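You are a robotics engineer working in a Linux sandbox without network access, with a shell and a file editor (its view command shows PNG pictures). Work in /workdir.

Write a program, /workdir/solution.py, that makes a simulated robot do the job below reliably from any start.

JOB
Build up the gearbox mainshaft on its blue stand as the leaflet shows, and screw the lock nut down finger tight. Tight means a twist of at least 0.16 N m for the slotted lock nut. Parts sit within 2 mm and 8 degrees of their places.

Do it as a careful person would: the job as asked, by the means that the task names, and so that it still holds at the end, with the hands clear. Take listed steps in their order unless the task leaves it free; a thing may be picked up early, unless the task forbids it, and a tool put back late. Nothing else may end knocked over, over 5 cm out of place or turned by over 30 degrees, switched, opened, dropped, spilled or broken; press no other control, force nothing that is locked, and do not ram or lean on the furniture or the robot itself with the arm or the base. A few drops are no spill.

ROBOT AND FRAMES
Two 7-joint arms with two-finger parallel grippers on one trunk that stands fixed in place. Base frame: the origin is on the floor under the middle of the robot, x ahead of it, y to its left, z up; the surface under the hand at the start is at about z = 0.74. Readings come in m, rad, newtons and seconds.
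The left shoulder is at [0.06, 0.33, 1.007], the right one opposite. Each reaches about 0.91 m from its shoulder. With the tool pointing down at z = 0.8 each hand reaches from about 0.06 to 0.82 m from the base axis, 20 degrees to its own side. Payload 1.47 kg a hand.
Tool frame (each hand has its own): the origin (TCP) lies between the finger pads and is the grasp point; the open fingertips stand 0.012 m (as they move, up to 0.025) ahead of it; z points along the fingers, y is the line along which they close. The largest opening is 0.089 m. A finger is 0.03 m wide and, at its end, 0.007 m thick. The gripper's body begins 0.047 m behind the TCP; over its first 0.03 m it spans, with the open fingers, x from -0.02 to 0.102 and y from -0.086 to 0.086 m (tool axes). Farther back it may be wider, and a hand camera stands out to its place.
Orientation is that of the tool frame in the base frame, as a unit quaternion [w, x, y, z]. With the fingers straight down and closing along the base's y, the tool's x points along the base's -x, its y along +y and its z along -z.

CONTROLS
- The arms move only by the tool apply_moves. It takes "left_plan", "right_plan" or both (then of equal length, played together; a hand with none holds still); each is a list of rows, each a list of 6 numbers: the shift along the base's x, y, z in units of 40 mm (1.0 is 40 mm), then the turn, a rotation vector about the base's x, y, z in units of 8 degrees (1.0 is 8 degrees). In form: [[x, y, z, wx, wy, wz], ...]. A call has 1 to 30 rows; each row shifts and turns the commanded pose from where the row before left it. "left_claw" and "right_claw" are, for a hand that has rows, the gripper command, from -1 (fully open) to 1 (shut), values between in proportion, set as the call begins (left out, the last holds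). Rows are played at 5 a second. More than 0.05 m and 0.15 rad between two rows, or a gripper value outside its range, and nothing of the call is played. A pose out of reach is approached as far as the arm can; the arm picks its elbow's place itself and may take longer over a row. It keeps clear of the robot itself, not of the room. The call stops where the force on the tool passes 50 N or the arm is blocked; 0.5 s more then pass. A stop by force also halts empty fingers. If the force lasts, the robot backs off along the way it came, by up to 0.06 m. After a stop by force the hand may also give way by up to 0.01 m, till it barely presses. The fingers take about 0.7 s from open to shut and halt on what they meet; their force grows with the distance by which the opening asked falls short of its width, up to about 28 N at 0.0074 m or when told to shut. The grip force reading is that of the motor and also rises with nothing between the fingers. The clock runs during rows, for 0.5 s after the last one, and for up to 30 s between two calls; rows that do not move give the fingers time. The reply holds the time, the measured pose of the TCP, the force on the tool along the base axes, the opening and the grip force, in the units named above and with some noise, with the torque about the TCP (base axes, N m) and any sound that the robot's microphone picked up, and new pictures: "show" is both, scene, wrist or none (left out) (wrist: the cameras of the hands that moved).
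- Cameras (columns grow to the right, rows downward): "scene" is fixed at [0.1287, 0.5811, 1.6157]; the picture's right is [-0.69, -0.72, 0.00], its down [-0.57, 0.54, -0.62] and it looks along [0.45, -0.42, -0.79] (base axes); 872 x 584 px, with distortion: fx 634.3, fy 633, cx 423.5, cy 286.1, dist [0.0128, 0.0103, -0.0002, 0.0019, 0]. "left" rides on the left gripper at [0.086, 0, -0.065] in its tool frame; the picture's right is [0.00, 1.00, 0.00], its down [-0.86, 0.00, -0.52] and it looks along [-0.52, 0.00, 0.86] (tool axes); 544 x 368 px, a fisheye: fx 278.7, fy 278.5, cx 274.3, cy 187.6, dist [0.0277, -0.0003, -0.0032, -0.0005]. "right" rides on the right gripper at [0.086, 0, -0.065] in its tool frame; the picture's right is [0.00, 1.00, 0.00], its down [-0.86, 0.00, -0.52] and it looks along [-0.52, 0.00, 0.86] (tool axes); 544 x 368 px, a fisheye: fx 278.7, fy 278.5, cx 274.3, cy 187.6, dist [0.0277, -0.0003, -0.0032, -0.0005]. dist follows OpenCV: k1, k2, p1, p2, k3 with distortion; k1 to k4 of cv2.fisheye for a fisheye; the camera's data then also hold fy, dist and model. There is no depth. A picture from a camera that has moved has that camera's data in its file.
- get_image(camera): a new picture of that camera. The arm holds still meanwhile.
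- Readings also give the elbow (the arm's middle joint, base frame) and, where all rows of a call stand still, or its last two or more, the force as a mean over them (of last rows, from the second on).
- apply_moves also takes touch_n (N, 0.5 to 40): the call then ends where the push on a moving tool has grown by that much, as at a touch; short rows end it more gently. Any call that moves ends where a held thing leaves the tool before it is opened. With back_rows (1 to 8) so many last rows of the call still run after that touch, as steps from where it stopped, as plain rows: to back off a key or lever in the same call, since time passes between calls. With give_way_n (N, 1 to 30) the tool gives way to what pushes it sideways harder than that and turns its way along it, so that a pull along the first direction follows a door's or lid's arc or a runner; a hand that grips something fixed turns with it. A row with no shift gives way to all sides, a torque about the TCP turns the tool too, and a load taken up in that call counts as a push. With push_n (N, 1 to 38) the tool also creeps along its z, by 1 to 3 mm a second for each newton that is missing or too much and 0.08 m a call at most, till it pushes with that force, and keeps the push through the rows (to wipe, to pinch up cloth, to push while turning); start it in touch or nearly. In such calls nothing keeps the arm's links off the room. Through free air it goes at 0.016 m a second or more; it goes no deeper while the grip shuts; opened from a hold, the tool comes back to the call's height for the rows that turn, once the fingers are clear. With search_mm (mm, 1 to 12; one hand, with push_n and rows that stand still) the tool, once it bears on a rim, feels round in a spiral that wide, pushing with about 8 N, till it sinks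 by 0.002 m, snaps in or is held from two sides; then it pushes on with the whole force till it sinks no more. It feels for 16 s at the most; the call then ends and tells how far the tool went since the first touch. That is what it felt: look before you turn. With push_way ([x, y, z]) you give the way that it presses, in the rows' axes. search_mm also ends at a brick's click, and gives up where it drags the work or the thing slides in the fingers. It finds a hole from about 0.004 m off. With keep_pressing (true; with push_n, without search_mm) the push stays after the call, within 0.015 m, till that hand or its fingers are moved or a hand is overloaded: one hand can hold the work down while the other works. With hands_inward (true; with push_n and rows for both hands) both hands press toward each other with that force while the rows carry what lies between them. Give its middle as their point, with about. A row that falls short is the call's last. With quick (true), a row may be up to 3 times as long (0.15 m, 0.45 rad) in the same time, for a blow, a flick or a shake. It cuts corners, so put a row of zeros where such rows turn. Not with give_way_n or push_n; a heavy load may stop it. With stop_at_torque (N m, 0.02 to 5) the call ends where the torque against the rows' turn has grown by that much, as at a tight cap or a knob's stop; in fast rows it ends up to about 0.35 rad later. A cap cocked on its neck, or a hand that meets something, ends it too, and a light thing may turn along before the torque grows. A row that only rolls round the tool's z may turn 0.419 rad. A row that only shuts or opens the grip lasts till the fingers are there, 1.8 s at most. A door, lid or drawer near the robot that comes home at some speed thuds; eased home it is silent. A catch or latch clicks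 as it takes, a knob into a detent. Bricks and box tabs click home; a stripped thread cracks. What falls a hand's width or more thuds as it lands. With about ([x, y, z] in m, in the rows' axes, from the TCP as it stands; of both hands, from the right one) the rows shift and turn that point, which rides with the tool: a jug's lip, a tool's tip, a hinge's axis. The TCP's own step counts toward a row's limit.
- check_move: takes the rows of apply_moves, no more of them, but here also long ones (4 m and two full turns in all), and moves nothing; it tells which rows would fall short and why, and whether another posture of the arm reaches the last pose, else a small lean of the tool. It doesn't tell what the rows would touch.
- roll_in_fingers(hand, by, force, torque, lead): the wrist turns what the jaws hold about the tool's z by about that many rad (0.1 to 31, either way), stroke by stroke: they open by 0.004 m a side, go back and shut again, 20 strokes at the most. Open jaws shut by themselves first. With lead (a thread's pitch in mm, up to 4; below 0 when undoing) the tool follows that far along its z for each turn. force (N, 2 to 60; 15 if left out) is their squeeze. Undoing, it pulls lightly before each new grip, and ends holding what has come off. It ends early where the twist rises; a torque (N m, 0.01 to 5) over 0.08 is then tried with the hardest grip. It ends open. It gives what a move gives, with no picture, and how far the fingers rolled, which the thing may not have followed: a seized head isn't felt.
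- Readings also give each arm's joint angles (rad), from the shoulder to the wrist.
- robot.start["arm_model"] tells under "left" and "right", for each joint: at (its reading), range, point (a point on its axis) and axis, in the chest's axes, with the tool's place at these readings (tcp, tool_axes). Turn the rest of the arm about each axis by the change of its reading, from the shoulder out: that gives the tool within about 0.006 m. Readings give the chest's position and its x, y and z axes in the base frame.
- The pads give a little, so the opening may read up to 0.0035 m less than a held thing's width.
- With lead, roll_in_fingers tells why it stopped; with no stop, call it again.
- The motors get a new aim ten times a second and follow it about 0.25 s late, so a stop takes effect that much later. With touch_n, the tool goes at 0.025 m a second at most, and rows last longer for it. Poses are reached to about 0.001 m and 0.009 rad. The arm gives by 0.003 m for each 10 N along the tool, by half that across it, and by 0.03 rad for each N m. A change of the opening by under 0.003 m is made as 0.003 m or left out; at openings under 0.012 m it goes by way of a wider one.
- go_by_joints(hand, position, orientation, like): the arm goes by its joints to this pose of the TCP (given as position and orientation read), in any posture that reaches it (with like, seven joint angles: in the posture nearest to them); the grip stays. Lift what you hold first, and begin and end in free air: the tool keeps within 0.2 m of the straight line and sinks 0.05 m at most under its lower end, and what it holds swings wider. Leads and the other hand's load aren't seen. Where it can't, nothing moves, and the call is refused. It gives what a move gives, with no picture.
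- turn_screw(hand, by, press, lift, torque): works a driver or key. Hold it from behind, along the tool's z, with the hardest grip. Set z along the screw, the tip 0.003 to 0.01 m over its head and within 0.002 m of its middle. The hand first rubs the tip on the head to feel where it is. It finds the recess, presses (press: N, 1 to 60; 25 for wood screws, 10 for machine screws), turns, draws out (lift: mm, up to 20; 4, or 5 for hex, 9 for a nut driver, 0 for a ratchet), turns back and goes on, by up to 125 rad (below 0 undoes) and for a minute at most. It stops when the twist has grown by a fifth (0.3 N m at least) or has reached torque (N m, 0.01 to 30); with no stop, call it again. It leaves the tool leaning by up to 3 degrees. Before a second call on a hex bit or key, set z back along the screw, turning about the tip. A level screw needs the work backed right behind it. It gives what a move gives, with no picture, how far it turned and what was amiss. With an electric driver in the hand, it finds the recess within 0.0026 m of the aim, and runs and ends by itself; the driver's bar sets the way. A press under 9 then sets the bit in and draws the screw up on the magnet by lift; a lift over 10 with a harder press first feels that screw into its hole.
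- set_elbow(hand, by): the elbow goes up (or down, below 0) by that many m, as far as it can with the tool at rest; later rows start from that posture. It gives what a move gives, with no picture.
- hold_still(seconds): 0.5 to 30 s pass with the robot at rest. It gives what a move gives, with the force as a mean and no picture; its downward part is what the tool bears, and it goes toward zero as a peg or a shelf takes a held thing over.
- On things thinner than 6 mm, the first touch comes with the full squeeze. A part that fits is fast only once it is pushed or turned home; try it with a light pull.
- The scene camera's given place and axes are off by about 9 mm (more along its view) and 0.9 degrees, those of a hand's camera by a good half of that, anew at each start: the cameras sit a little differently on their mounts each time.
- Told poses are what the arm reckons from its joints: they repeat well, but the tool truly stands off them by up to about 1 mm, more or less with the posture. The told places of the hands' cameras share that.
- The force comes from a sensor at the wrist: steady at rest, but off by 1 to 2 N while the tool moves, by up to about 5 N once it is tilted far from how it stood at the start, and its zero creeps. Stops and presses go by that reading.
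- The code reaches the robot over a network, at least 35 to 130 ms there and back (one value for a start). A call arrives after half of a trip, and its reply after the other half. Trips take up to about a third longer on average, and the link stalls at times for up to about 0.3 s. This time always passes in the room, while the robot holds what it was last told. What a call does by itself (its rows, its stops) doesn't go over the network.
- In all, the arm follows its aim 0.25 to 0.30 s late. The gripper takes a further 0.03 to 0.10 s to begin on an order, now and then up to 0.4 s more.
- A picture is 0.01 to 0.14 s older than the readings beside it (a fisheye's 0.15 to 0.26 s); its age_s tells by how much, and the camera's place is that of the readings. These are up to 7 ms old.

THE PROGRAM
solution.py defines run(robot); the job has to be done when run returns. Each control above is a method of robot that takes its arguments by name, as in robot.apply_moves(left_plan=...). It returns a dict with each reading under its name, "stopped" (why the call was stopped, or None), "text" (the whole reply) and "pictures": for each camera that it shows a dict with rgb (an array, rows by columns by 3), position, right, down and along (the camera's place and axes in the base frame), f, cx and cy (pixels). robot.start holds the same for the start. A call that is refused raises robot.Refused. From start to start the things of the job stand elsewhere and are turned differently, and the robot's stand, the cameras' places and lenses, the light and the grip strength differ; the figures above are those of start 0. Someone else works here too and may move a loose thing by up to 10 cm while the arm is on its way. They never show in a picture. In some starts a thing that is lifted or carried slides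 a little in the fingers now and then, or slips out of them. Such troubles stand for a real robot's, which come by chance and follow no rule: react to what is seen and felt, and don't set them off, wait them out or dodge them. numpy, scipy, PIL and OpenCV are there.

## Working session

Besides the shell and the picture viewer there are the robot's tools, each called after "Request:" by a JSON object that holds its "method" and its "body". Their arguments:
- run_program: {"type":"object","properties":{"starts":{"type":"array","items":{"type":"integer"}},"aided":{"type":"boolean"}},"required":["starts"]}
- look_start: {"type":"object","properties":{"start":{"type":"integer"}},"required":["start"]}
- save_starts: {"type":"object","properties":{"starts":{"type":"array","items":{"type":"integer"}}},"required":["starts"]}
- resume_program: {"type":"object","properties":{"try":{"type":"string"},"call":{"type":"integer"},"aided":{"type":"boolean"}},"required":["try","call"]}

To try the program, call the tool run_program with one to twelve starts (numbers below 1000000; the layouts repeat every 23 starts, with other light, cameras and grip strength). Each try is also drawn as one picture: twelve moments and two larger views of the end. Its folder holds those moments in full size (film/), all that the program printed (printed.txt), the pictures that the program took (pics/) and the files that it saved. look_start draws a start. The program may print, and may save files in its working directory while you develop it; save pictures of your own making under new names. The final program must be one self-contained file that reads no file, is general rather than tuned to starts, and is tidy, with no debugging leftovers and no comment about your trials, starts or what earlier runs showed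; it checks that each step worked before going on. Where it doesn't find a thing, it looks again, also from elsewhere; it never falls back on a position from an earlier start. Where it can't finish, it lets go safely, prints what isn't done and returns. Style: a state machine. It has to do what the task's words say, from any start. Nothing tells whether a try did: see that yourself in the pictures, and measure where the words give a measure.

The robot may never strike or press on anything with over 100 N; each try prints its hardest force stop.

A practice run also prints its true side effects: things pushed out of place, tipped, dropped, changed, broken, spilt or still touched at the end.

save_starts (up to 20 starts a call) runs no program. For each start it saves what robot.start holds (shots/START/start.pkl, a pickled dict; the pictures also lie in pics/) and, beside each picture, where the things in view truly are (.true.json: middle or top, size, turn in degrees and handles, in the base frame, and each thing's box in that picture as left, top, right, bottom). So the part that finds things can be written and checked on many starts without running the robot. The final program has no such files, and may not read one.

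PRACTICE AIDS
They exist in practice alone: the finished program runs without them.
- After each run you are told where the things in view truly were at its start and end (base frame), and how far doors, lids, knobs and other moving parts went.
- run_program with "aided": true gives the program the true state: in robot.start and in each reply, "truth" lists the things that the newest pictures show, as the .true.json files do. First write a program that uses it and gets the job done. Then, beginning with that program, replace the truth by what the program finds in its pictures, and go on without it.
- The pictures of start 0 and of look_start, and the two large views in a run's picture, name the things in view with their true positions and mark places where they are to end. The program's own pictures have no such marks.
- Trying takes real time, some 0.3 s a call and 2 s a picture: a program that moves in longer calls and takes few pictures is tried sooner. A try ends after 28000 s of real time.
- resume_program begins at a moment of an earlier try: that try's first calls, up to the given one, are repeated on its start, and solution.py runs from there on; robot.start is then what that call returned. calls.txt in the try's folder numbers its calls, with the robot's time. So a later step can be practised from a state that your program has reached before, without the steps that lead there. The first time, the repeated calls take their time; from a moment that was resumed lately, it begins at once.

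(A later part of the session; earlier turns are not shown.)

```bash
cd /workdir && cat src/e_view.py src/f_fit.py src/g_chart.py
```

```text
def to_tones(rgb):
    """Brightness, blueness and greenness, all on a log scale."""
    red, green, blue = np.log(rgb + np.float32(12)).transpose(2, 0, 1)
    return np.dstack([(red + green + blue) / 3, blue - red, green - (red + blue) / 2])


class View:
    """One picture of a hand camera. `mount` corrects the told place (3) and axes (3) of the camera."""

    def __init__(self, picture, mount, width):
        self.rgb = np.ascontiguousarray(picture["rgb"])
        self.told_p = np.array(picture["position"], float)
        self.told_R = rot(rotvec(np.array([picture["right"], picture["down"], picture["along"]]).T))
        self.focal = np.array([picture["f"], picture["fy"]])
        self.middle = np.array([picture["cx"], picture["cy"]])
        self.bend = np.array([*picture["dist"][3::-1], 1.0])
        self.width = width
        tones = to_tones(self.rgb[::4, ::4]).reshape(-1, 3)
        self.wood = np.median(tones[tones[:, 1] < np.percentile(tones[:, 1], 12) + 0.17], 0)
        self.remount(mount)

    def remount(self, mount):
        self.p, self.R = self.told_p + self.told_R @ mount[:3], self.told_R @ rot(mount[3:])
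        rows, columns = np.indices(self.rgb.shape[:2])
        free = (np.hypot(columns - self.middle[0], rows - self.middle[1]) < 1.06 * self.focal[0]).astype(np.uint8)
        for finger in finger_points(self.width):
            outline = self.pixel((finger - LENS) @ LENS_AXES @ self.told_R.T + self.told_p)
            cv2.fillConvexPoly(free, cv2.convexHull(outline.astype(np.int32)), 0)
        self.free = cv2.erode(free, np.ones((7, 7), np.uint8), borderValue=0)

    def tones(self, points):
        """Tones at a grid of points, less those of the wooden bench, and whether the picture shows the points."""
        pixels = self.pixel(points).astype(np.float32)
        return np.dstack([to_tones(cv2.remap(self.rgb, pixels, None, cv2.INTER_CUBIC)) - self.wood,
                          cv2.remap(self.free, pixels, None, cv2.INTER_NEAREST)])

    def shows(self, place, radius=0.02):
        return self.tones(place + radius * np.array([[level(turn) for turn in np.arange(6) * np.pi / 3]]))[..., 3].all()

    def pixel(self, points):
        local = (points - self.p) @ self.R
        aside = np.hypot(local[..., 0], local[..., 1]) + 1e-12
        angle = np.arctan2(aside, local[..., 2])
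        return local[..., :2] * (angle * np.polyval(self.bend, angle ** 2) / aside)[..., None] * self.focal + self.middle

    def ray(self, pixels):
        """Directions, in camera axes, in which these pixels look."""
        flat = (pixels - self.middle) / self.focal
        angle = bent = np.linalg.norm(flat, axis=-1, keepdims=True)
        for _ in range(8):
            angle = bent / np.polyval(self.bend, angle ** 2)
        return np.concatenate([unit(flat) * np.sin(angle), np.cos(angle)], -1)

    def keypoints(self):
        """Rays to the keypoints, and their looks. They are sought strip by strip, which needs little memory."""
        grey = cv2.resize(cv2.cvtColor(self.rgb, cv2.COLOR_RGB2GRAY), None, fx=2, fy=2, interpolation=cv2.INTER_CUBIC)
        free = cv2.resize(self.free, None, fx=2, fy=2)
        finder = cv2.SIFT_create(700, contrastThreshold=0.01, enable_precise_upscale=True)
        pixels, looks = [], []
        for left in range(0, grey.shape[1], 224):
            strip = np.s_[:, max(left - 48, 0):left + 272]
            columns = np.arange(grey.shape[1])[strip[1]]
            points, found = finder.detectAndCompute(grey[strip], free[strip] * (columns // 224 == left // 224))
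            pixels += [(point.pt[0] + columns[0], point.pt[1]) for point in points]
            looks += list(found) if points else []
        return self.ray(np.array(pixels) / 2 - 0.25), np.sqrt(looks / np.sum(looks, 1, keepdims=True))


def nearest(views, place):
    """The views that show a place, the closest first."""
    return sorted((view for view in views if view.shows(place)), key=lambda view: np.linalg.norm(view.p - place))


def calibrate(views):
    """The mount that makes rays to the same keypoint meet."""
    features = [view.keypoints() for view in views]
    matches = []
    for i in range(len(views)):
        for j in range(i + 1, len(views)):
            likeness = features[i][1] @ features[j][1].T
            rows, best = np.arange(len(likeness)), likeness.argmax(1)
            second, first = np.sqrt(np.maximum(1 - np.partition(likeness, -2, 1)[:, -2:], 0)).T
            good = (first < 0.8 * second) & (likeness.argmax(0)[best] == rows)
            matches += [(i, j, *features[i][0][k], *features[j][0][best[k]]) for k in rows[good]]
    matches = np.array(matches)
    one, other = matches[:, :2].astype(int).T

    def meet(mount):
        R = np.array([view.told_R @ rot(mount[3:]) for view in views])
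        p = np.array([view.told_p + view.told_R @ mount[:3] for view in views])
        a, b = np.einsum("nij,nj->ni", R[one], matches[:, 2:5]), np.einsum("nij,nj->ni", R[other], matches[:, 5:])
        base, normal = p[other] - p[one], np.cross(a, b)
        sine = np.linalg.norm(normal, axis=1)
        s, t = ((np.cross(base, ray) * normal).sum(1) / sine ** 2 for ray in (b, a))
        miss = (base * normal).sum(1) / sine / np.hypot(s, t) * views[0].focal[0]
        return miss, p[one] + a * s[:, None], (np.minimum(s, t) > 0.1) & (sine > 0.1)

    mount = np.zeros(6)
    for gate, scale in ((25, 4), (6, 1), (2, 0.4), (1.2, 0.3)):
        miss, places, ahead = meet(mount)
        use = ahead & (abs(miss) < gate) & (abs(places[:, 2] - BENCH - 0.14) < 0.18) & (places[:, 0] < 1.1)
        if use.sum() < 60:
            raise Trouble("too few keypoints to calibrate the camera")
        mount = least_squares(lambda x: meet(x)[0][use], mount, loss="cauchy", f_scale=scale,
                              x_scale=[MM] * 3 + [0.003] * 3).x
    return mount
RUN = 4


@dataclass(eq=False)
class Kind:
    """A body of revolution. Sizes are given in mm and kept in m."""
    name: str
    diameter: float
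    bore: float
    height: float
    rims: tuple             # radii of the circles on the top face; the first two enclose a plain ring
    colour: tuple           # of that ring, as in View.tones
    skirts: tuple = ()      # radius and depth of lower circles that show on the near side
    teeth: float = 0.0      # how deep they are
    belt: tuple = None      # from and up to which height it has its full diameter
    splines: int = 0

    def __post_init__(self):
        self.belt = MM * np.array(self.belt or (0, self.height))
        self.diameter, self.bore, self.height = MM * self.diameter, MM * self.bore, MM * self.height
        self.rims, self.skirts = MM * np.array(self.rims), MM * np.array(self.skirts).reshape(-1, 2)
        self.thin = self.height < 8 * MM
        self.edges, self.tangents, self.lengths = self.outline()
        toothed = np.hypot(*self.edges[:2]) > self.diameter / 2 - self.teeth * MM
        self.blur = np.float32(MM * (0.8 + 0.35 * self.teeth * toothed))

    def outline(self):
        """Short runs of edge points, for an eye on the side of +x and the top face at z = 0."""
        runs = []
        arcs = [(r, 0.8 * MM, 8, np.pi) for r in self.rims] + [(r, depth, 4, 1.35) for r, depth in self.skirts]
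        for radius, depth, count, half in arcs:
            turn = (np.arange(count * RUN) + 0.5) / (count * RUN) * 2 * half - half
            ring = np.stack([np.cos(turn), np.sin(turn), 0 * turn], 1)
            runs += [(points * radius - UP * depth, np.cross(UP, points), 2 * half * radius / count)
                     for points in ring.reshape(count, RUN, 3)]
        for side in (-1, 1) if len(self.skirts) == 1 else ():
            radius, depth = self.skirts[0]
            runs.append((np.linspace([0, side * radius, -0.1 * depth], [0, side * radius, -0.9 * depth], RUN),
                         np.tile(UP, (RUN, 1)), depth))
        edges, tangents, lengths = (np.array(column, np.float32) for column in zip(*runs))
        return edges.reshape(-1, 3).T, tangents.reshape(-1, 3).T, lengths


BRIGHT, GREY, BLACK = (0.1, 0.48, -0.06), (-0.25, 0.53, -0.07), (-0.7, 0.53, -0.07)
BRONZE, BRASS, RED = (0.0, -0.44, 0.03), (0.2, -0.15, 0.14), (-0.2, -0.28, -0.38)
THRUST_WASHER = Kind("bronze thrust washer", 48, 26, 3, (12.9, 23.8), BRONZE)
LARGE_NEEDLES = Kind("large needle bearing", 32, 25.5, 26, (12.8, 15.8), BRIGHT, [(15.6, 25.5)])
LARGE_GEAR = Kind("large gear", 65, 32, 26, (16, 20.9), BRIGHT, [(26, 6), (31, 9), (31.5, 25)], 4, belt=(0, 17))
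SYNCHRO_RING = Kind("brass synchro ring", 52, 43, 6, (20.7, 25.2), BRASS, teeth=2)
HUB = Kind("splined hub", 50, 25, 16, (12, 24), BLACK, [(24.3, 15.5)], 2, splines=6)
SLEEVE = Kind("grooved sleeve", 60, 52, 21, (26.1, 29.7), BRIGHT, [(29.7, 21)], splines=18)
SMALL_NEEDLES = Kind("small needle bearing", 28, 21.5, 24, (10.5, 13.7), RED, [(13.6, 24)])
MEDIUM_GEAR = Kind("medium gear", 59, 28, 24, (13.9, 27.7), GREY, [(28.5, 15)], 4, belt=(8, 24))
SPACER = Kind("black spacer", 34, 22, 15, (11, 16.8), BLACK, [(16.7, 15)])
SMALL_GEAR = Kind("small gear", 47, 21, 18, (9.8, 21.7), GREY, [(22.7, 17)], 4, splines=6)
BALL_BEARING = Kind("ball bearing", 40, 17, 12, (12, 16.8, 8.5, 19.7), BLACK)
STEEL_WASHER = Kind("steel washer", 32, 17, 2.5, (8.2, 15.8), BRIGHT)
LOCK_NUT = Kind("slotted lock nut", 32, 16, 12, (8.3, 15.6), BLACK, [(15.5, 12)])
SHAFT_TIP = Kind("shaft tip", 13.5, 12, 18, (2, 6.4), BRIGHT, [(7.5, 17)])

# The leaflet's order, with the height of each seat over the bench.
STEPS = [(THRUST_WASHER, 0.044), (LARGE_NEEDLES, 0.047), (LARGE_GEAR, 0.047), (SYNCHRO_RING, 0.067), (HUB, 0.073),
         (SLEEVE, 0.0706), (SYNCHRO_RING, 0.089), (SMALL_NEEDLES, 0.089), (MEDIUM_GEAR, 0.089), (SPACER, 0.113),
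         (SMALL_GEAR, 0.128), (BALL_BEARING, 0.146), (STEEL_WASHER, 0.158), (LOCK_NUT, 0.1605)]


def lowest(kind, middles, axes):
    """Height of the lowest point of a part."""
    upright = abs(axes[..., 2])
    aslant = np.sqrt(np.maximum(1 - upright ** 2, 0))
    rim = (kind.height / 2 - kind.belt[0]) * upright + kind.diameter / 2 * aslant
    return middles[..., 2] - np.maximum(rim, kind.height / 2 * upright + (kind.diameter / 2 - kind.belt[0]) * aslant)


def resting(kind, middles, axes):
    """Favours poses in which a part rests on the bench, on a board or, if it is thin, on a peg."""
    low = lowest(kind, middles, axes)
    return -((low - np.clip(low, BENCH - MM, PEG_SEAT if kind.thin else BOARD)) / 0.012) ** 2


@dataclass(eq=False)
class Part:
    kind: Kind
    middle: np.ndarray
    axis: np.ndarray
    score: float = 0.0

    @property
    def foot(self):
        return self.middle - self.axis * self.kind.height / 2

    @property
    def tilt(self):
        return angle_between(self.axis, UP)

    @property
    def lying(self):
        return 60 * DEG < self.tilt < 120 * DEG

    @property
    def low(self):
        return lowest(self.kind, self.middle, self.axis)

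    @property
    def lies_flat(self):
        """Whether it is too thin and too low for the fingertips to pass below it."""
        return self.kind.thin and self.low < BOARD + 4 * MM

    @property
    def gripped(self):
        """The width between the pads, of a part that is given in tool axes."""
        return self.kind.height if abs(self.axis[1]) > 0.7 else self.kind.diameter

    def repeats(self, other):
        return self.kind is other.kind and np.linalg.norm((self.middle - other.middle)[:2]) < 0.012

    def moved(self, p, R):
        return Part(self.kind, p + R @ self.middle, R @ self.axis, self.score)

    def laid_on(self, ground):
        return self.moved(UP * (ground - self.low), np.eye(3))

    def outline(self):
        ring = np.array([level(turn) for turn in np.arange(12) * 30 * DEG]) @ tilt_to(self.axis).T * self.kind.diameter / 2
        return np.vstack([self.foot + ring, self.foot, 2 * self.middle - self.foot + ring])

    def prism(self):
        radius = np.hypot(self.kind.diameter, self.kind.height * min(1, 2.5 * np.sin(self.tilt))) / 2
        return Prism(self.middle, 2 * self.middle[2] - self.low, radius)


def apart(a, b, half):
    """How much two tones differ: from 0 to 1, and 0.5 at a distance of `half`."""
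    distance = np.sqrt(((a - b) ** 2) @ np.float32([1, 1.7, 3.8, 0]))
    return distance / (distance + np.float32(half))


class Crops:
    """Small undistorted pictures of one place, cut from several views, to fit parts to."""
    SIZE, SPAN = 192, 0.11

    def __init__(self, views, place):
        self.eyes, self.scale = np.array([view.p for view in views]), self.SIZE / self.SPAN
        ticks = (np.arange(self.SIZE) - self.SIZE / 2) / self.scale
        lenses, tiles = [], []
        for view in views:
            along = unit(place - view.p)
            right = unit(np.cross(view.R[:, 1], along))
            down = np.cross(along, right)
            tiles.append(view.tones(place + ticks[None, :, None] * right + ticks[:, None, None] * down))
            zoom = np.linalg.norm(place - view.p) * self.scale
            lenses.append([zoom * right + self.SIZE / 2 * along, zoom * down + self.SIZE / 2 * along, along])
        self.lenses, self.sharp = np.array(lenses), np.vstack(tiles)
        self.soft = np.vstack([cv2.GaussianBlur(tile, (0, 0), 0.9 * MM * self.scale) for tile in tiles])

    def sample(self, pixels, soft):
        """Mean tones of each run of pixels, which are indexed by pose, view, coordinate and point."""
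        poses, views = pixels.shape[:2]
        columns = pixels[:, :, 0].reshape(poses * views, -1)
        rows = np.clip(pixels[:, :, 1], 0, self.SIZE - 1) + self.SIZE * np.arange(views, dtype=np.float32)[:, None]
        tones = cv2.remap(self.soft if soft else self.sharp, columns, rows.reshape(columns.shape), cv2.INTER_LINEAR)
        runs = cv2.resize(tones, (tones.shape[1] // RUN, len(tones)), interpolation=cv2.INTER_AREA)
        return runs.reshape(poses, views, -1, 4)

    def edges(self, kind, middles, axes, soft=False):
        """Tones outside and inside each run of edge points, whether the run shows, and the tones of the face."""
        to_eye = self.eyes - middles[:, None]
        up = axes[:, None] * np.sign((to_eye * axes[:, None]).sum(-1, keepdims=True))
        aside = unit(np.cross(up, to_eye))
        frame = (self.lenses @ np.stack([np.cross(aside, up), aside, up], -1)).astype(np.float32)
        origin = (self.lenses @ (up * kind.height / 2 - to_eye)[..., None]).astype(np.float32)
        points, tangents = frame @ kind.edges + origin, frame @ kind.tangents
        pixels = points[:, :, :2] / points[:, :, 2:]
        tangents = tangents[:, :, :2] - pixels * tangents[:, :, 2:]
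        normals = np.stack([-tangents[:, :, 1], tangents[:, :, 0]], 2)
        normals *= (kind.blur + np.float32(0.6 * MM * soft)) * np.float32(self.scale) / np.sqrt(
            normals[:, :, :1] ** 2 + normals[:, :, 1:] ** 2 + np.float32(1e-6))
        outer, inner = self.sample(pixels + normals, soft), self.sample(pixels - normals, soft)
        face = self.sample((pixels[..., :8 * RUN] + pixels[..., 8 * RUN:16 * RUN]) / 2, soft)
        weight = (face[..., 3:] > 0.95) + np.float32(1e-4)
        face = (face * weight).sum(2, keepdims=True) / weight.sum(2, keepdims=True)
        return outer, inner, np.minimum(outer[..., 3], inner[..., 3]) > 0.95, face

    def match(self, kind, middles, axes, soft):
        """How well the outline of this kind lies on edges in the pictures, at each pose."""
        outer, inner, shown, face = self.edges(kind, middles, axes, soft)
        evidence = apart(outer, inner, 0.4) - np.float32(0.25)
        plain = apart(outer[:, :, :16], face, 0.4) - apart(inner[:, :, :16], face, 0.4)
        evidence[..., :16] += plain * np.repeat(np.float32([-0.6, 0.6]), 8)
        strange = (((face[:, :, 0, :3] - kind.colour) / [0.5, 0.14, 0.06]) ** 2).sum(-1)
        return ((evidence * shown) @ kind.lengths / kind.lengths.sum() - 0.25 * strange / (strange + 8)).mean(1)

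    def ribs(self, part):
        """How plainly the wall of a part shows stripes along its axis, as the rollers of a needle bearing do."""
        aside = unit(np.cross(part.axis, self.eyes - part.middle))[:, None, None]
        turn, along = np.meshgrid(np.linspace(-0.85, 0.85, 28), np.linspace(-0.34, 0.34, 4 * RUN), indexing="ij")
        wall = np.cos(turn)[..., None] * np.cross(aside, part.axis) + np.sin(turn)[..., None] * aside
        points = part.middle + wall * part.kind.diameter / 2 + along[..., None] * part.kind.height * part.axis
        pixels = self.lenses @ (points.reshape(len(aside), -1, 3) - self.eyes[:, None]).transpose(0, 2, 1)
        shade = self.sample(np.float32(pixels[None, :, :2] / pixels[None, :, 2:]), False)[..., 0].reshape(-1, 28, 4)
        stripes = shade[:, 4:] + shade[:, :-4] - 2 * shade[:, 2:-2]
        even, uneven = stripes.mean(2).std(1), stripes.std(2).mean(1)
        return np.mean(even / (even + uneven + 0.1))

    def judge(self, part):
        """How surely the part is of its kind: whole rims, a plain face of the right colour, walls below it."""
        kind, count = part.kind, 8 * len(part.kind.rims)
        outer, inner, shown, face = (tones[0] for tones in self.edges(kind, part.middle[None], part.axis[None]))
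        contrast = np.where(shown, apart(outer, inner, 0.15), 0.4)
        rims = np.sort(contrast[:, :count].reshape(len(shown), -1, 8))[..., :3].mean()
        walls = contrast[:, count:].mean() - 0.6 if len(kind.skirts) else 0
        rough = np.where(shown[:, :16], apart(np.hstack([outer[:, :8], inner[:, 8:16]]), face, 0.15), 0.5).mean()
        strange = (((np.median(face[:, 0, :3], 0) - kind.colour) / [0.4, 0.12, 0.05]) ** 2).sum()
        rollers = 1.3 * (self.ribs(part) - 0.3) if part.lying else 0
        return rims - 1.5 * max(0.3 - rims, 0) - rough + 0.6 * walls - 0.16 * np.log1p(strange) + rollers

    def fit(self, part, shift, tilt, prior=None, rounds=9):
        """The best pose near that of the part, about as far off as `shift` and `tilt`."""
        across = tilt_to(part.axis)[:, :2].T

        def poses(trials):
            axes = unit(part.axis + trials[..., 3:] @ across)
            return part.middle + trials[..., :3] + (part.axis - axes) * part.kind.height / 2, axes

        def score(trials, soft):
            return self.match(part.kind, *poses(trials), soft) + (prior(part.kind, *poses(trials)) if prior else 0)

        value, best = maximise(score, [*np.broadcast_to(shift, 3), tilt, tilt], rounds)
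        return Part(part.kind, *poses(best), value)

    def search(self, kind, place):
        """The best fit for a part of this kind that stands, leans or lies near the place."""
        guesses = [(BENCH + 0.005 + kind.height / 2, UP, 0.004, 0.17)]
        if kind.thin:
            guesses += [(PEG_SEAT + kind.height / 2, UP, (0.007, 0.007, 0.001), 0.01)]
        if kind.height > 0.7 * kind.diameter:
            guesses += [(BENCH + 0.003 + kind.diameter / 2, level(turn * np.pi / 4), 0.004, 0.2) for turn in range(4)]
        return max((self.fit(Part(kind, np.array([*place[:2], z]), axis), shift, tilt, resting)
                    for z, axis, shift, tilt in guesses), key=lambda part: part.score)


def centred(view, part, reach):
    """The part, shifted in its own plane to where the edges of its top face are the most concentric."""
    kind, cell = part.kind, 0.25 * MM
    across, half = tilt_to(part.axis)[:, :2].T, int((kind.diameter / 2 + 4 * reach) / cell)
    cells = np.moveaxis(np.indices((2 * half + 1, 2 * half + 1)), 0, -1) - half
    face = view.tones(part.middle + part.axis * kind.height / 2 + cell * cells @ across)
    dx, dy = np.gradient(cv2.GaussianBlur(face[..., :3] * np.float32([1, 1.3, 2]), (0, 0), 1.2), axis=(0, 1))
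    slopes = np.dstack([(dx * dx).sum(2), 2 * (dx * dy).sum(2), (dy * dy).sum(2), face[..., 3]])
    c, s = np.float32([level(turn)[:2] for turn in np.arange(96) * np.pi / 48]).T
    radii = np.arange(kind.bore / 2 - MM, kind.diameter / 2 + 1.2 * MM, cell)[:, None]

    def score(trials, _):
        x, y = (np.float32(half + (trials[:, k, None, None] + radii * way) / cell).reshape(-1, len(way))
                for k, way in enumerate((c, s)))
        xx, xy, yy, shown = np.moveaxis(cv2.remap(slopes, y, x, cv2.INTER_LINEAR), -1, 0)
        edge = np.sqrt(np.maximum(xx * c * c + xy * c * s + yy * s * s, 0))
        rings = (edge / (edge + 0.05) * shown).sum(1) / (shown.sum(1) + 8)
        return (rings.reshape(len(trials), -1) ** 3).mean(1)

    return part.moved(maximise(score, [reach, reach], 7, 60)[1] @ across, np.eye(3))
# Where the pegs for the thin parts stand on the right-hand board, from its middle.
PEGS = np.array([(0.108, 0.045, 0), (0.108, -0.045, 0), (0.025, -0.045, 0), (-0.110, -0.045, 0)])


def mosaic(views, height):
    """The median tones of all views on a level plane, and how many views show each cell."""
    points = np.dstack([GRID, np.full(GRID.shape[:2], height)])
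    layers = np.full((len(views), *points.shape), np.inf, np.float16)
    for layer, view in zip(layers, views):
        tones = view.tones(points)
        shown = (tones[..., 3] > 0) & (np.linalg.norm(points - view.p, axis=-1) < 0.56)
        layer[shown] = tones[shown, :3]
    count = np.isfinite(layers[..., 0]).sum(0)
    layers.sort(0)
    middle = sum(np.take_along_axis(layers, (np.maximum(count - k, 0) // 2)[None, ..., None], 0)[0] for k in (0, 1))
    return np.where(count[..., None] > 0, middle.astype(np.float32) / 2, 0), count


def find_rectangle(chart, half, top, allowed):
    """The prism of about this size along whose outline the chart steps up the most."""
    along = np.linspace(-0.9, 0.9, 16)
    outline = np.vstack([np.stack([along * 0 + side, along][::order], 1) for side in (-1, 1) for order in (-1, 1)])
    normals = np.trunc(outline)

    def step(x, y, yaw, a, b, reach):
        ends = (outline * np.stack([a, b], 1)[:, None] + reach * np.array([-normals, normals])[:, None]) @ [1, 1j]
        ends = ends * np.exp(1j * yaw)[:, None] + (x + 1j * y)[:, None]
        inner, outer = look_up(chart, np.stack([ends.real, ends.imag], -1))
        return (inner - outer).mean(1)

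    places = GRID[::5, ::5][(allowed & (ndimage.uniform_filter(chart, int(min(half) / CELL)) > 0.6))[::5, ::5]]
    if not len(places):
        raise Trouble("the stand or a board is not in sight")
    trials = np.array([(x, y, yaw, *half) for x, y in places for yaw in np.arange(-90, 90, 10) * DEG])
    start = trials[np.argmax(np.hstack([step(*some.T, 0.014) for some in np.array_split(trials, 18)]))]
    change = maximise(lambda trials, soft: step(*(start + trials).T, 0.006 if soft else 0.002),
                      [0.005, 0.005, 0.06, 0.003, 0.003], 12)[1]
    x, y, yaw, a, b = start + change
    return Prism((x, y), top, half=(a, b), yaw=yaw)


def round_things(odd):
    """Places where something round stands out in a chart, and how clearly it does."""
    x, y = np.mgrid[-22:23, -22:23] * CELL
    radius, sector = np.hypot(x, y), np.arctan2(y, x) // (np.pi / 3) % 6
    response = 0
    for inner, outer in (0.006, 0.016), (0.011, 0.024), (0.019, 0.028), (0.016, 0.031):
        body, around = (radius > inner) & (radius < outer), (radius > outer + 0.004) & (radius < outer + 0.011)
        sectors = np.sort([cv2.filter2D(odd, -1, body * (sector == k) / body.sum() * 6) for k in range(6)], 0)
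        inside = 0.5 * sectors.mean(0) + 0.5 * sectors[:2].mean(0)
        response = np.maximum(response, inside - 0.6 * cv2.filter2D(odd, -1, around / around.sum()))
    peaks = (response == ndimage.maximum_filter(response, 15)) & (response > 0.15)
    return sorted(zip(GRID[peaks], response[peaks]), key=lambda site: -site[1])[:60]


class Bench:
    """What stands on the bench: the stand's plate, the boards, tall things, the parts and other small things."""

    def __init__(self, views, kinds, mistakes, bare_pegs):
        tones, count = mosaic(views, BOARD)
        x, y = GRID[..., 0], GRID[..., 1]
        blue = ndimage.grey_closing(np.clip(tones[..., 1] / 0.25 - 2.4, 0, 1), 11)
        self.plate = find_rectangle(blue, (0.045, 0.052), BENCH + 0.013, (count > 1) & (x < 0.8))
        stand, pale = self.plate.beside(GRID), np.clip(tones[..., 1] / 0.3 - 0.3, 0, 1)
        self.boards = [find_rectangle(pale, (0.15, 0.098), BOARD, (stand < 0.3) & (x < 0.75) & (side > 0.1))
                       for side in (y - self.plate.middle[1], self.plate.middle[1] - y)]
        boards = np.minimum(*(board.beside(GRID) for board in self.boards))

        foreign = (pale > 0.5) & (boards > 0.006) & (stand > 0.006) | (count == 0) & ((y > 0.5) | (x > 0.7))
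        foreign = ndimage.binary_opening(foreign, np.ones((5, 5)))
        labels, number = ndimage.label(foreign)
        large = ndimage.sum(foreign, labels, np.arange(number + 1)) * CELL ** 2 > 0.007
        tall = ndimage.binary_opening(large[labels], np.ones((9, 9)))
        self.tall = np.float32(CELL * (ndimage.distance_transform_edt(~tall) - ndimage.distance_transform_edt(tall)))

        white, odd = np.median(tones[boards < -0.01], 0), 0
        for layer in tones, mosaic(views, BENCH + 0.023)[0]:
            share = np.where(abs(boards) < 0.012, np.clip(layer[..., 1] / white[1], 0, 1), boards < 0)[..., None]
            distance = np.linalg.norm((layer - share * white) * ([0.8, 2.5, 5] + share * [1, 0, 0]), axis=-1)
            odd = odd + np.clip(distance - 0.18, 0, 0.6)
        clear = (self.tall > np.where(y > 0.6, 0.03, 0.008)) & (stand > 0.002) & (x > 0.23) & (x < 0.92)
        self.pegs = (PEGS @ rot(UP * self.boards[1].yaw).T)[:, :2] + self.boards[1].middle
        sites = [site for site in round_things(np.float32(odd * clear)) if not self.on_peg(site[0])]
        sites += [(peg, 0.5) for peg in self.pegs]
        self.parts = self.identify(views, sites, kinds, mistakes, bare_pegs)
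        self.clutter = [Prism(site, BENCH + 0.024, 0.013) for site, _ in sites
                        if all(part.prism().beside(site) > 0.008 for part in self.parts)]

    def on_peg(self, place):
        return np.linalg.norm(self.pegs - place[:2], axis=1).min() < 0.012

    def identify(self, views, sites, kinds, mistakes, bare_pegs):
        """Shares out the sites among the parts, so that all together fit best."""
        fits = []
        for site, clearness in sites:
            place = np.array([*site, BENCH + 0.02])
            near = nearest(views, place)
            if len(near) < 2:
                continue
            crops = Crops(near[:5], place)
            for kind in dict.fromkeys(kinds):
                part = crops.search(kind, site)
                part.score = crops.judge(part) + 0.3 * min(clearness, 0.7) - 0.3 * min(part.tilt, 0.5) * (not part.lying)
                if self.on_peg(part.middle):
                    part.score += 0.25 if kind.thin and all(peg.beside(part.middle) > 0 for peg in bare_pegs) else -0.25
                part.score -= 0.18 * sum(part.repeats(wrong) for wrong in mistakes)
                fits.append(part)
        groups = []
        for part in sorted(fits, key=lambda part: -part.score):
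            group = next((g for g in groups if np.linalg.norm((g[None].middle - part.middle)[:2]) < 0.026), None)
            if group is None:
                groups.append(group := {None: part})
            group.setdefault(part.kind, part)
        scores = np.array([[group[kind].score if kind in group else -9 for group in groups] for kind in kinds])
        return [groups[j][kinds[i]] for i, j in zip(*linear_sum_assignment(-scores)) if scores[i, j] > -9]

    def ground(self, part):
        """The height of the level ground that alone bears the part, or None if it is near an edge."""
        radius = part.prism().radius
        board, plate = min(board.beside(part.middle) for board in self.boards), self.plate.beside(part.middle)
        if board < -3 * MM:
            return PEG_SEAT if self.on_peg(part.middle) else BOARD
        return BENCH if min(board, plate) > radius + MM else None
```

```bash
cd /workdir && cat src/h_grasp.py; cat dev.py lg.sh build.py ed.py solution.py
```

```text
HOVER = 0.055
LEANS = {50 * DEG: 0.0, 58 * DEG: 0.1, 68 * DEG: 0.5, 35 * DEG: 0.5, 18 * DEG: 0.9, 0.0: 0.8}


def pad_point(lean, width, shallow=0.0):
    """The point of the tool, level with the lowest edge of its leaning pads, that goes on a part's axis."""
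    ahead = np.clip(3 * MM * (1 / np.tan(lean + 1e-3) - np.tan(lean)), -1.5 * MM, 15 * MM) + shallow
    return np.array([ahead * np.cos(lean) - 0.015, 0, fingertip(width) + ahead * np.sin(lean)])


def room_for_shaft(point, up):
    """How far the shaft may reach past a point of the tool before it meets the palm or the camera."""
    along = (GRIPPER_BODY - point) @ up
    in_way = np.linalg.norm(GRIPPER_BODY - point - along[:, None] * up, axis=1) < 0.0115
    return along[in_way].min(initial=1.0) - 3 * MM


def upright(held, heading, foot):
    """The pose of the tool that stands the held part upright with its foot at this place."""
    R = aim(heading, 0) @ tilt_to(-held.axis).T
    return foot - R @ held.foot, R


def can_stand(held):
    return angle_between(held.axis, -UP) < max(LEANS) + 5 * DEG


def put_down(held, heading, place):
    """The pose of the tool that stands the held part on this place, or lays it there if the hand would be too low."""
    if can_stand(held):
        return upright(held, heading, place)
    R = aim(heading, 0)
    return place + UP * held.kind.diameter / 2 - R @ held.middle, R


@dataclass
class Grasp:
    p: np.ndarray
    R: np.ndarray
    opening: float
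    held: Part      # the part as it will sit in the fingers
    cost: float

    @property
    def away(self):
        """The way up along the pads."""
        return unit(UP - self.R[:, 1] * self.R[2, 1])


def holds(part):
    """Ways to hold a part: tool axes that will do, the part as it then sits in the fingers, and a cost."""
    kind, lying = part.kind, part.lying
    if part.lies_flat:
        ways = [(lean, 0.6 * MM, LEANS[lean]) for lean in (50 * DEG, 58 * DEG, 0.0)]
    elif kind.thin:
        ways = [(lean, -3 * MM, cost) for lean, cost in LEANS.items()]
    else:
        ways = [(lean, kind.belt[0] + rise, cost + 100 * rise) for lean, cost in LEANS.items()
                for rise in (3 * MM, 6 * MM, 10 * MM) if kind.belt[0] + rise < kind.belt[1] - 4.5 * MM]
    bearing = np.arctan2(part.axis[1], part.axis[0])
    turns = np.array([rot(UP * (bearing + turn)) for turn in np.arange(36) * 10 * DEG])
    for axis, (lean, rise, cost) in product([part.axis, -part.axis][:1 + lying], ways):
        up = aim(0, lean).T @ UP
        middle = pad_point(lean, kind.diameter, 2.5 * MM * lying) + up * (kind.height / 2 - rise)
        yield tilt_to(axis) @ turns @ aim(0, lean), Part(kind, middle, up), cost
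    for R in turns[::9] @ aim(0, 0) if lying else ():
        yield R[None], Part(kind, UP * (fingertip(kind.diameter) - 5 * MM), R.T @ part.axis), 2.0


def plan_grasp(hand, part, room, fits_shaft):
    """The best grasp that the hand can reach, or None. Grasps that also suit the shaft come first."""
    options, margin = [], (0.25 if part.lies_flat else 1.5) * MM
    for (R, held, cost), (slack, extra) in product(holds(part), ((16 * MM, 0), (8 * MM, 0.5))):
        p, opening = part.middle - R @ held.middle, min(held.gripped + slack, WIDEST)
        points = placed(np.vstack([gripper_points(opening), *finger_points(held.gripped)]), p, R)
        free = np.flatnonzero((points[..., 2].min(1) > BENCH + margin) & (TRUNK.beside(points).min(1) > 0.03))
        free = free[room.clearance(points[free], 0.004).min(1) > margin]
        tight = 1 - room.clearance(points[free] + 0.004 * UP, 0.012).min(1) / 0.012
        cost += extra + (0 if fits_shaft(held) else 5)
        options += [Grasp(p[i], R[i], opening, held, cost + 2 * squeeze ** 2) for i, squeeze in zip(free, tight)]
    options.sort(key=lambda grasp: grasp.cost)
    best = None
    for first in range(0, len(options), 120):
        some = options[first:first + 120]
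        if best and best.cost < some[0].cost:
            break
        p, R = np.array([grasp.p for grasp in some]), np.array([grasp.R for grasp in some])
        q, strain = hand.arm.postures(p, R)
        above, reached = hand.arm.solve(p + HOVER * np.array([grasp.away for grasp in some]), R, q, 14)
        gap = np.minimum(hand.arm_gaps(q, room), hand.arm_gaps(above, room))
        extra = strain + 0.1 * abs(q - hand.q).max(1) + 20 * np.maximum(0.025 - gap, 0)
        for i in np.flatnonzero(reached & np.isfinite(strain) & (gap > 0.004)):
            some[i].cost += extra[i]
            best = some[i] if best is None or some[i].cost < best.cost else best
    return best
"""Development wrapper: logs calls and compares estimates with the truth (aided runs only)."""
import sys, time, json, pickle, functools, traceback
import built
from built import *
np.set_printoptions(precision=4, suppress=True, linewidth=200)
LOG = open('log.txt', 'w', buffering=1)
def log(*a): print(*a, file=LOG)
class Spy:
    def __init__(s, robot):
        s.r, s.start, s.Refused, s.n, s.truth, s.t, s.np, s.pics = robot, robot.start, robot.Refused, 0, [], 0, 0, []
    def __getattr__(s, name):
        f = getattr(s.r, name)
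        def g(**k):
            s.n += 1
            try: r = f(**k)
            except s.Refused as e:
                log(f'  #{s.n} {name} REFUSED {e}'); raise
            if name == 'get_image':
                s.truth = r.get('truth') or []; s.np += 1
                log(f'  #{s.n} image {k["camera"]} (pic {s.np})'); return r
            s.t = r['t']; side = k.get('hand') or ('right' if 'right_plan' in k else 'left')
            a = {x: y for x, y in k.items() if not x.endswith('_plan') and x not in ('hand', 'like', 'orientation', 'position')}
            pl = k.get(side + '_plan')
            if pl is not None: a['d'] = (np.sum(pl, 0) * [40, 40, 40, 8, 8, 8]).round(1).tolist(); a['n'] = len(pl)
            extra = [f'{x}={r[x]}' for x in r if not x.startswith(("left_", "right_", "chest", "left j", "right j")) and x not in ('t', 'text', 'pictures', 'truth', 'stopped')]
            log(f'  #{s.n} t={s.t:.1f} {side[0]} {name[:6]} {a} -> p={np.array(r[side+"_position"])} w={r[side+"_width"]:.4f} F={np.array(r[side+"_contact_force"])} T={np.array(r[side+"_torque"])}', r['stopped'] or '', *extra)
            return r
        return g
def true_of(spy, name, near):
    c = [t for t in spy.truth if t['name'] == name and 'centre' in t]
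    return min(c, key=lambda t: np.linalg.norm(near - t['centre'])) if c else None
def cmp(spy, part):
    t = true_of(spy, part.kind.name, part.middle)
    s = f'{part.kind.name} at {part.middle} tilt {part.tilt/DEG:.1f} score {part.score:.2f}'
    return s + (f' | err {((part.middle-t["centre"])*1e3).round(1)} true tilt {t["tilt"]} yaw {t["yaw"]}' if t else ' | no truth')
def instrument(spy):
    def wrap(cls, name, after=None, before=None):
        if not hasattr(cls, name): return
        f = getattr(cls, name)
        @functools.wraps(f)
        def g(self, *a, **k):
            if before: before(self, *a)
            try: r = f(self, *a, **k)
            except Trouble as e:
                log(f'!! {name}: {e}'); raise
            if after: after(self, r, *a)
            return r
        setattr(cls, name, g)
    for n in STATES:
        wrap(Job, n, before=lambda j, n=n: log(f'== {n} step {j.step} {j.kind.name} attempts {j.attempts} t={spy.t:.0f} cpu={time.process_time():.0f} real={time.time()-T0:.0f}'))
    wrap(Job, 'measure', lambda j, r, *a: log('   measure', cmp(spy, j.part)))
    wrap(Job, 'look_in_hand', lambda j, r: log('   in hand', cmp(spy, j.left.held.moved(j.left.p, j.left.R)), 'held', j.left.held.middle, j.left.held.axis), lambda j: log('   before ', j.left.held.middle, j.left.held.axis))
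    wrap(Job, 'gauge_shaft', lambda j, r: log('   tip', j.tip, 'heading', j.heading / DEG, 'feel', j.feel_error, [t for t in spy.truth if 'shaft' in t['name']][:1]))
    wrap(Job, 'work_down', lambda j, r, *a: log('   foot over seat', round((j.foot[2] - j.seat) * 1e3, 1), r))
    wrap(Job, 'survey', lambda j, r: [log('   found', p.kind.name, p.middle, round(p.tilt / DEG), round(p.score, 2)) for p in j.bench.parts])
    pg = built.plan_grasp
    def plan(*a, **k):
        g = pg(*a, **k)
        log('   grasp', a[0].side, g and f'lean {np.arctan2(g.held.axis[0],-g.held.axis[2])/DEG:.0f} open {g.opening:.3f} cost {g.cost:.2f} p {g.p} y {g.R[:,1].round(2)}'); return g
    built.plan_grasp = plan
STATES = [n for n in 'survey gauge_shaft locate pick set_aside thread press check reseat tighten recover finish give_up'.split()]
T0 = time.time()
def run(robot):
    spy = Spy(robot); instrument(spy)
    try: built.run(spy)
    except Exception:
        log(traceback.format_exc()); raise
    log(f'END t={spy.t:.0f} cpu={time.process_time():.0f} real={time.time()-T0:.0f}')
#!/bin/bash
# lg.sh run pattern lines
awk -v p="$2" 'index($0,p){f=1} f' /workdir/runs/$1/log.txt | sed -E 's/ +(left|right) joints allow.*//; s/stopped in row [0-9]+ \((left|right) hand\): //; s/the force on the tool changed by as much as was asked.*/TOUCH/; s/\{.d.: //; s/, 0.0, 0.0, 0.0\]/]/; s/l apply_ //' | cut -c1-${4:-260} | head -${3:-60}
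import glob,sys
parts=[open(f).read().strip('\n') for f in sorted(glob.glob('/workdir/src/*.py'))]
open('/workdir/built.py','w').write('\n\n\n'.join(parts)+'\n')
def sub(p,*pairs):
    s=open(p).read()
    for a,b in pairs:
        assert s.count(a)==1,(p,a,s.count(a))
        s=s.replace(a,b)
    open(p,'w').write(s)
def between(p,a,b):
    s=open(p).read(); i=s.index(a); return s[i:s.index(b,i)]
import sys
sys.path.insert(0,'/workdir')
from dev import run
```

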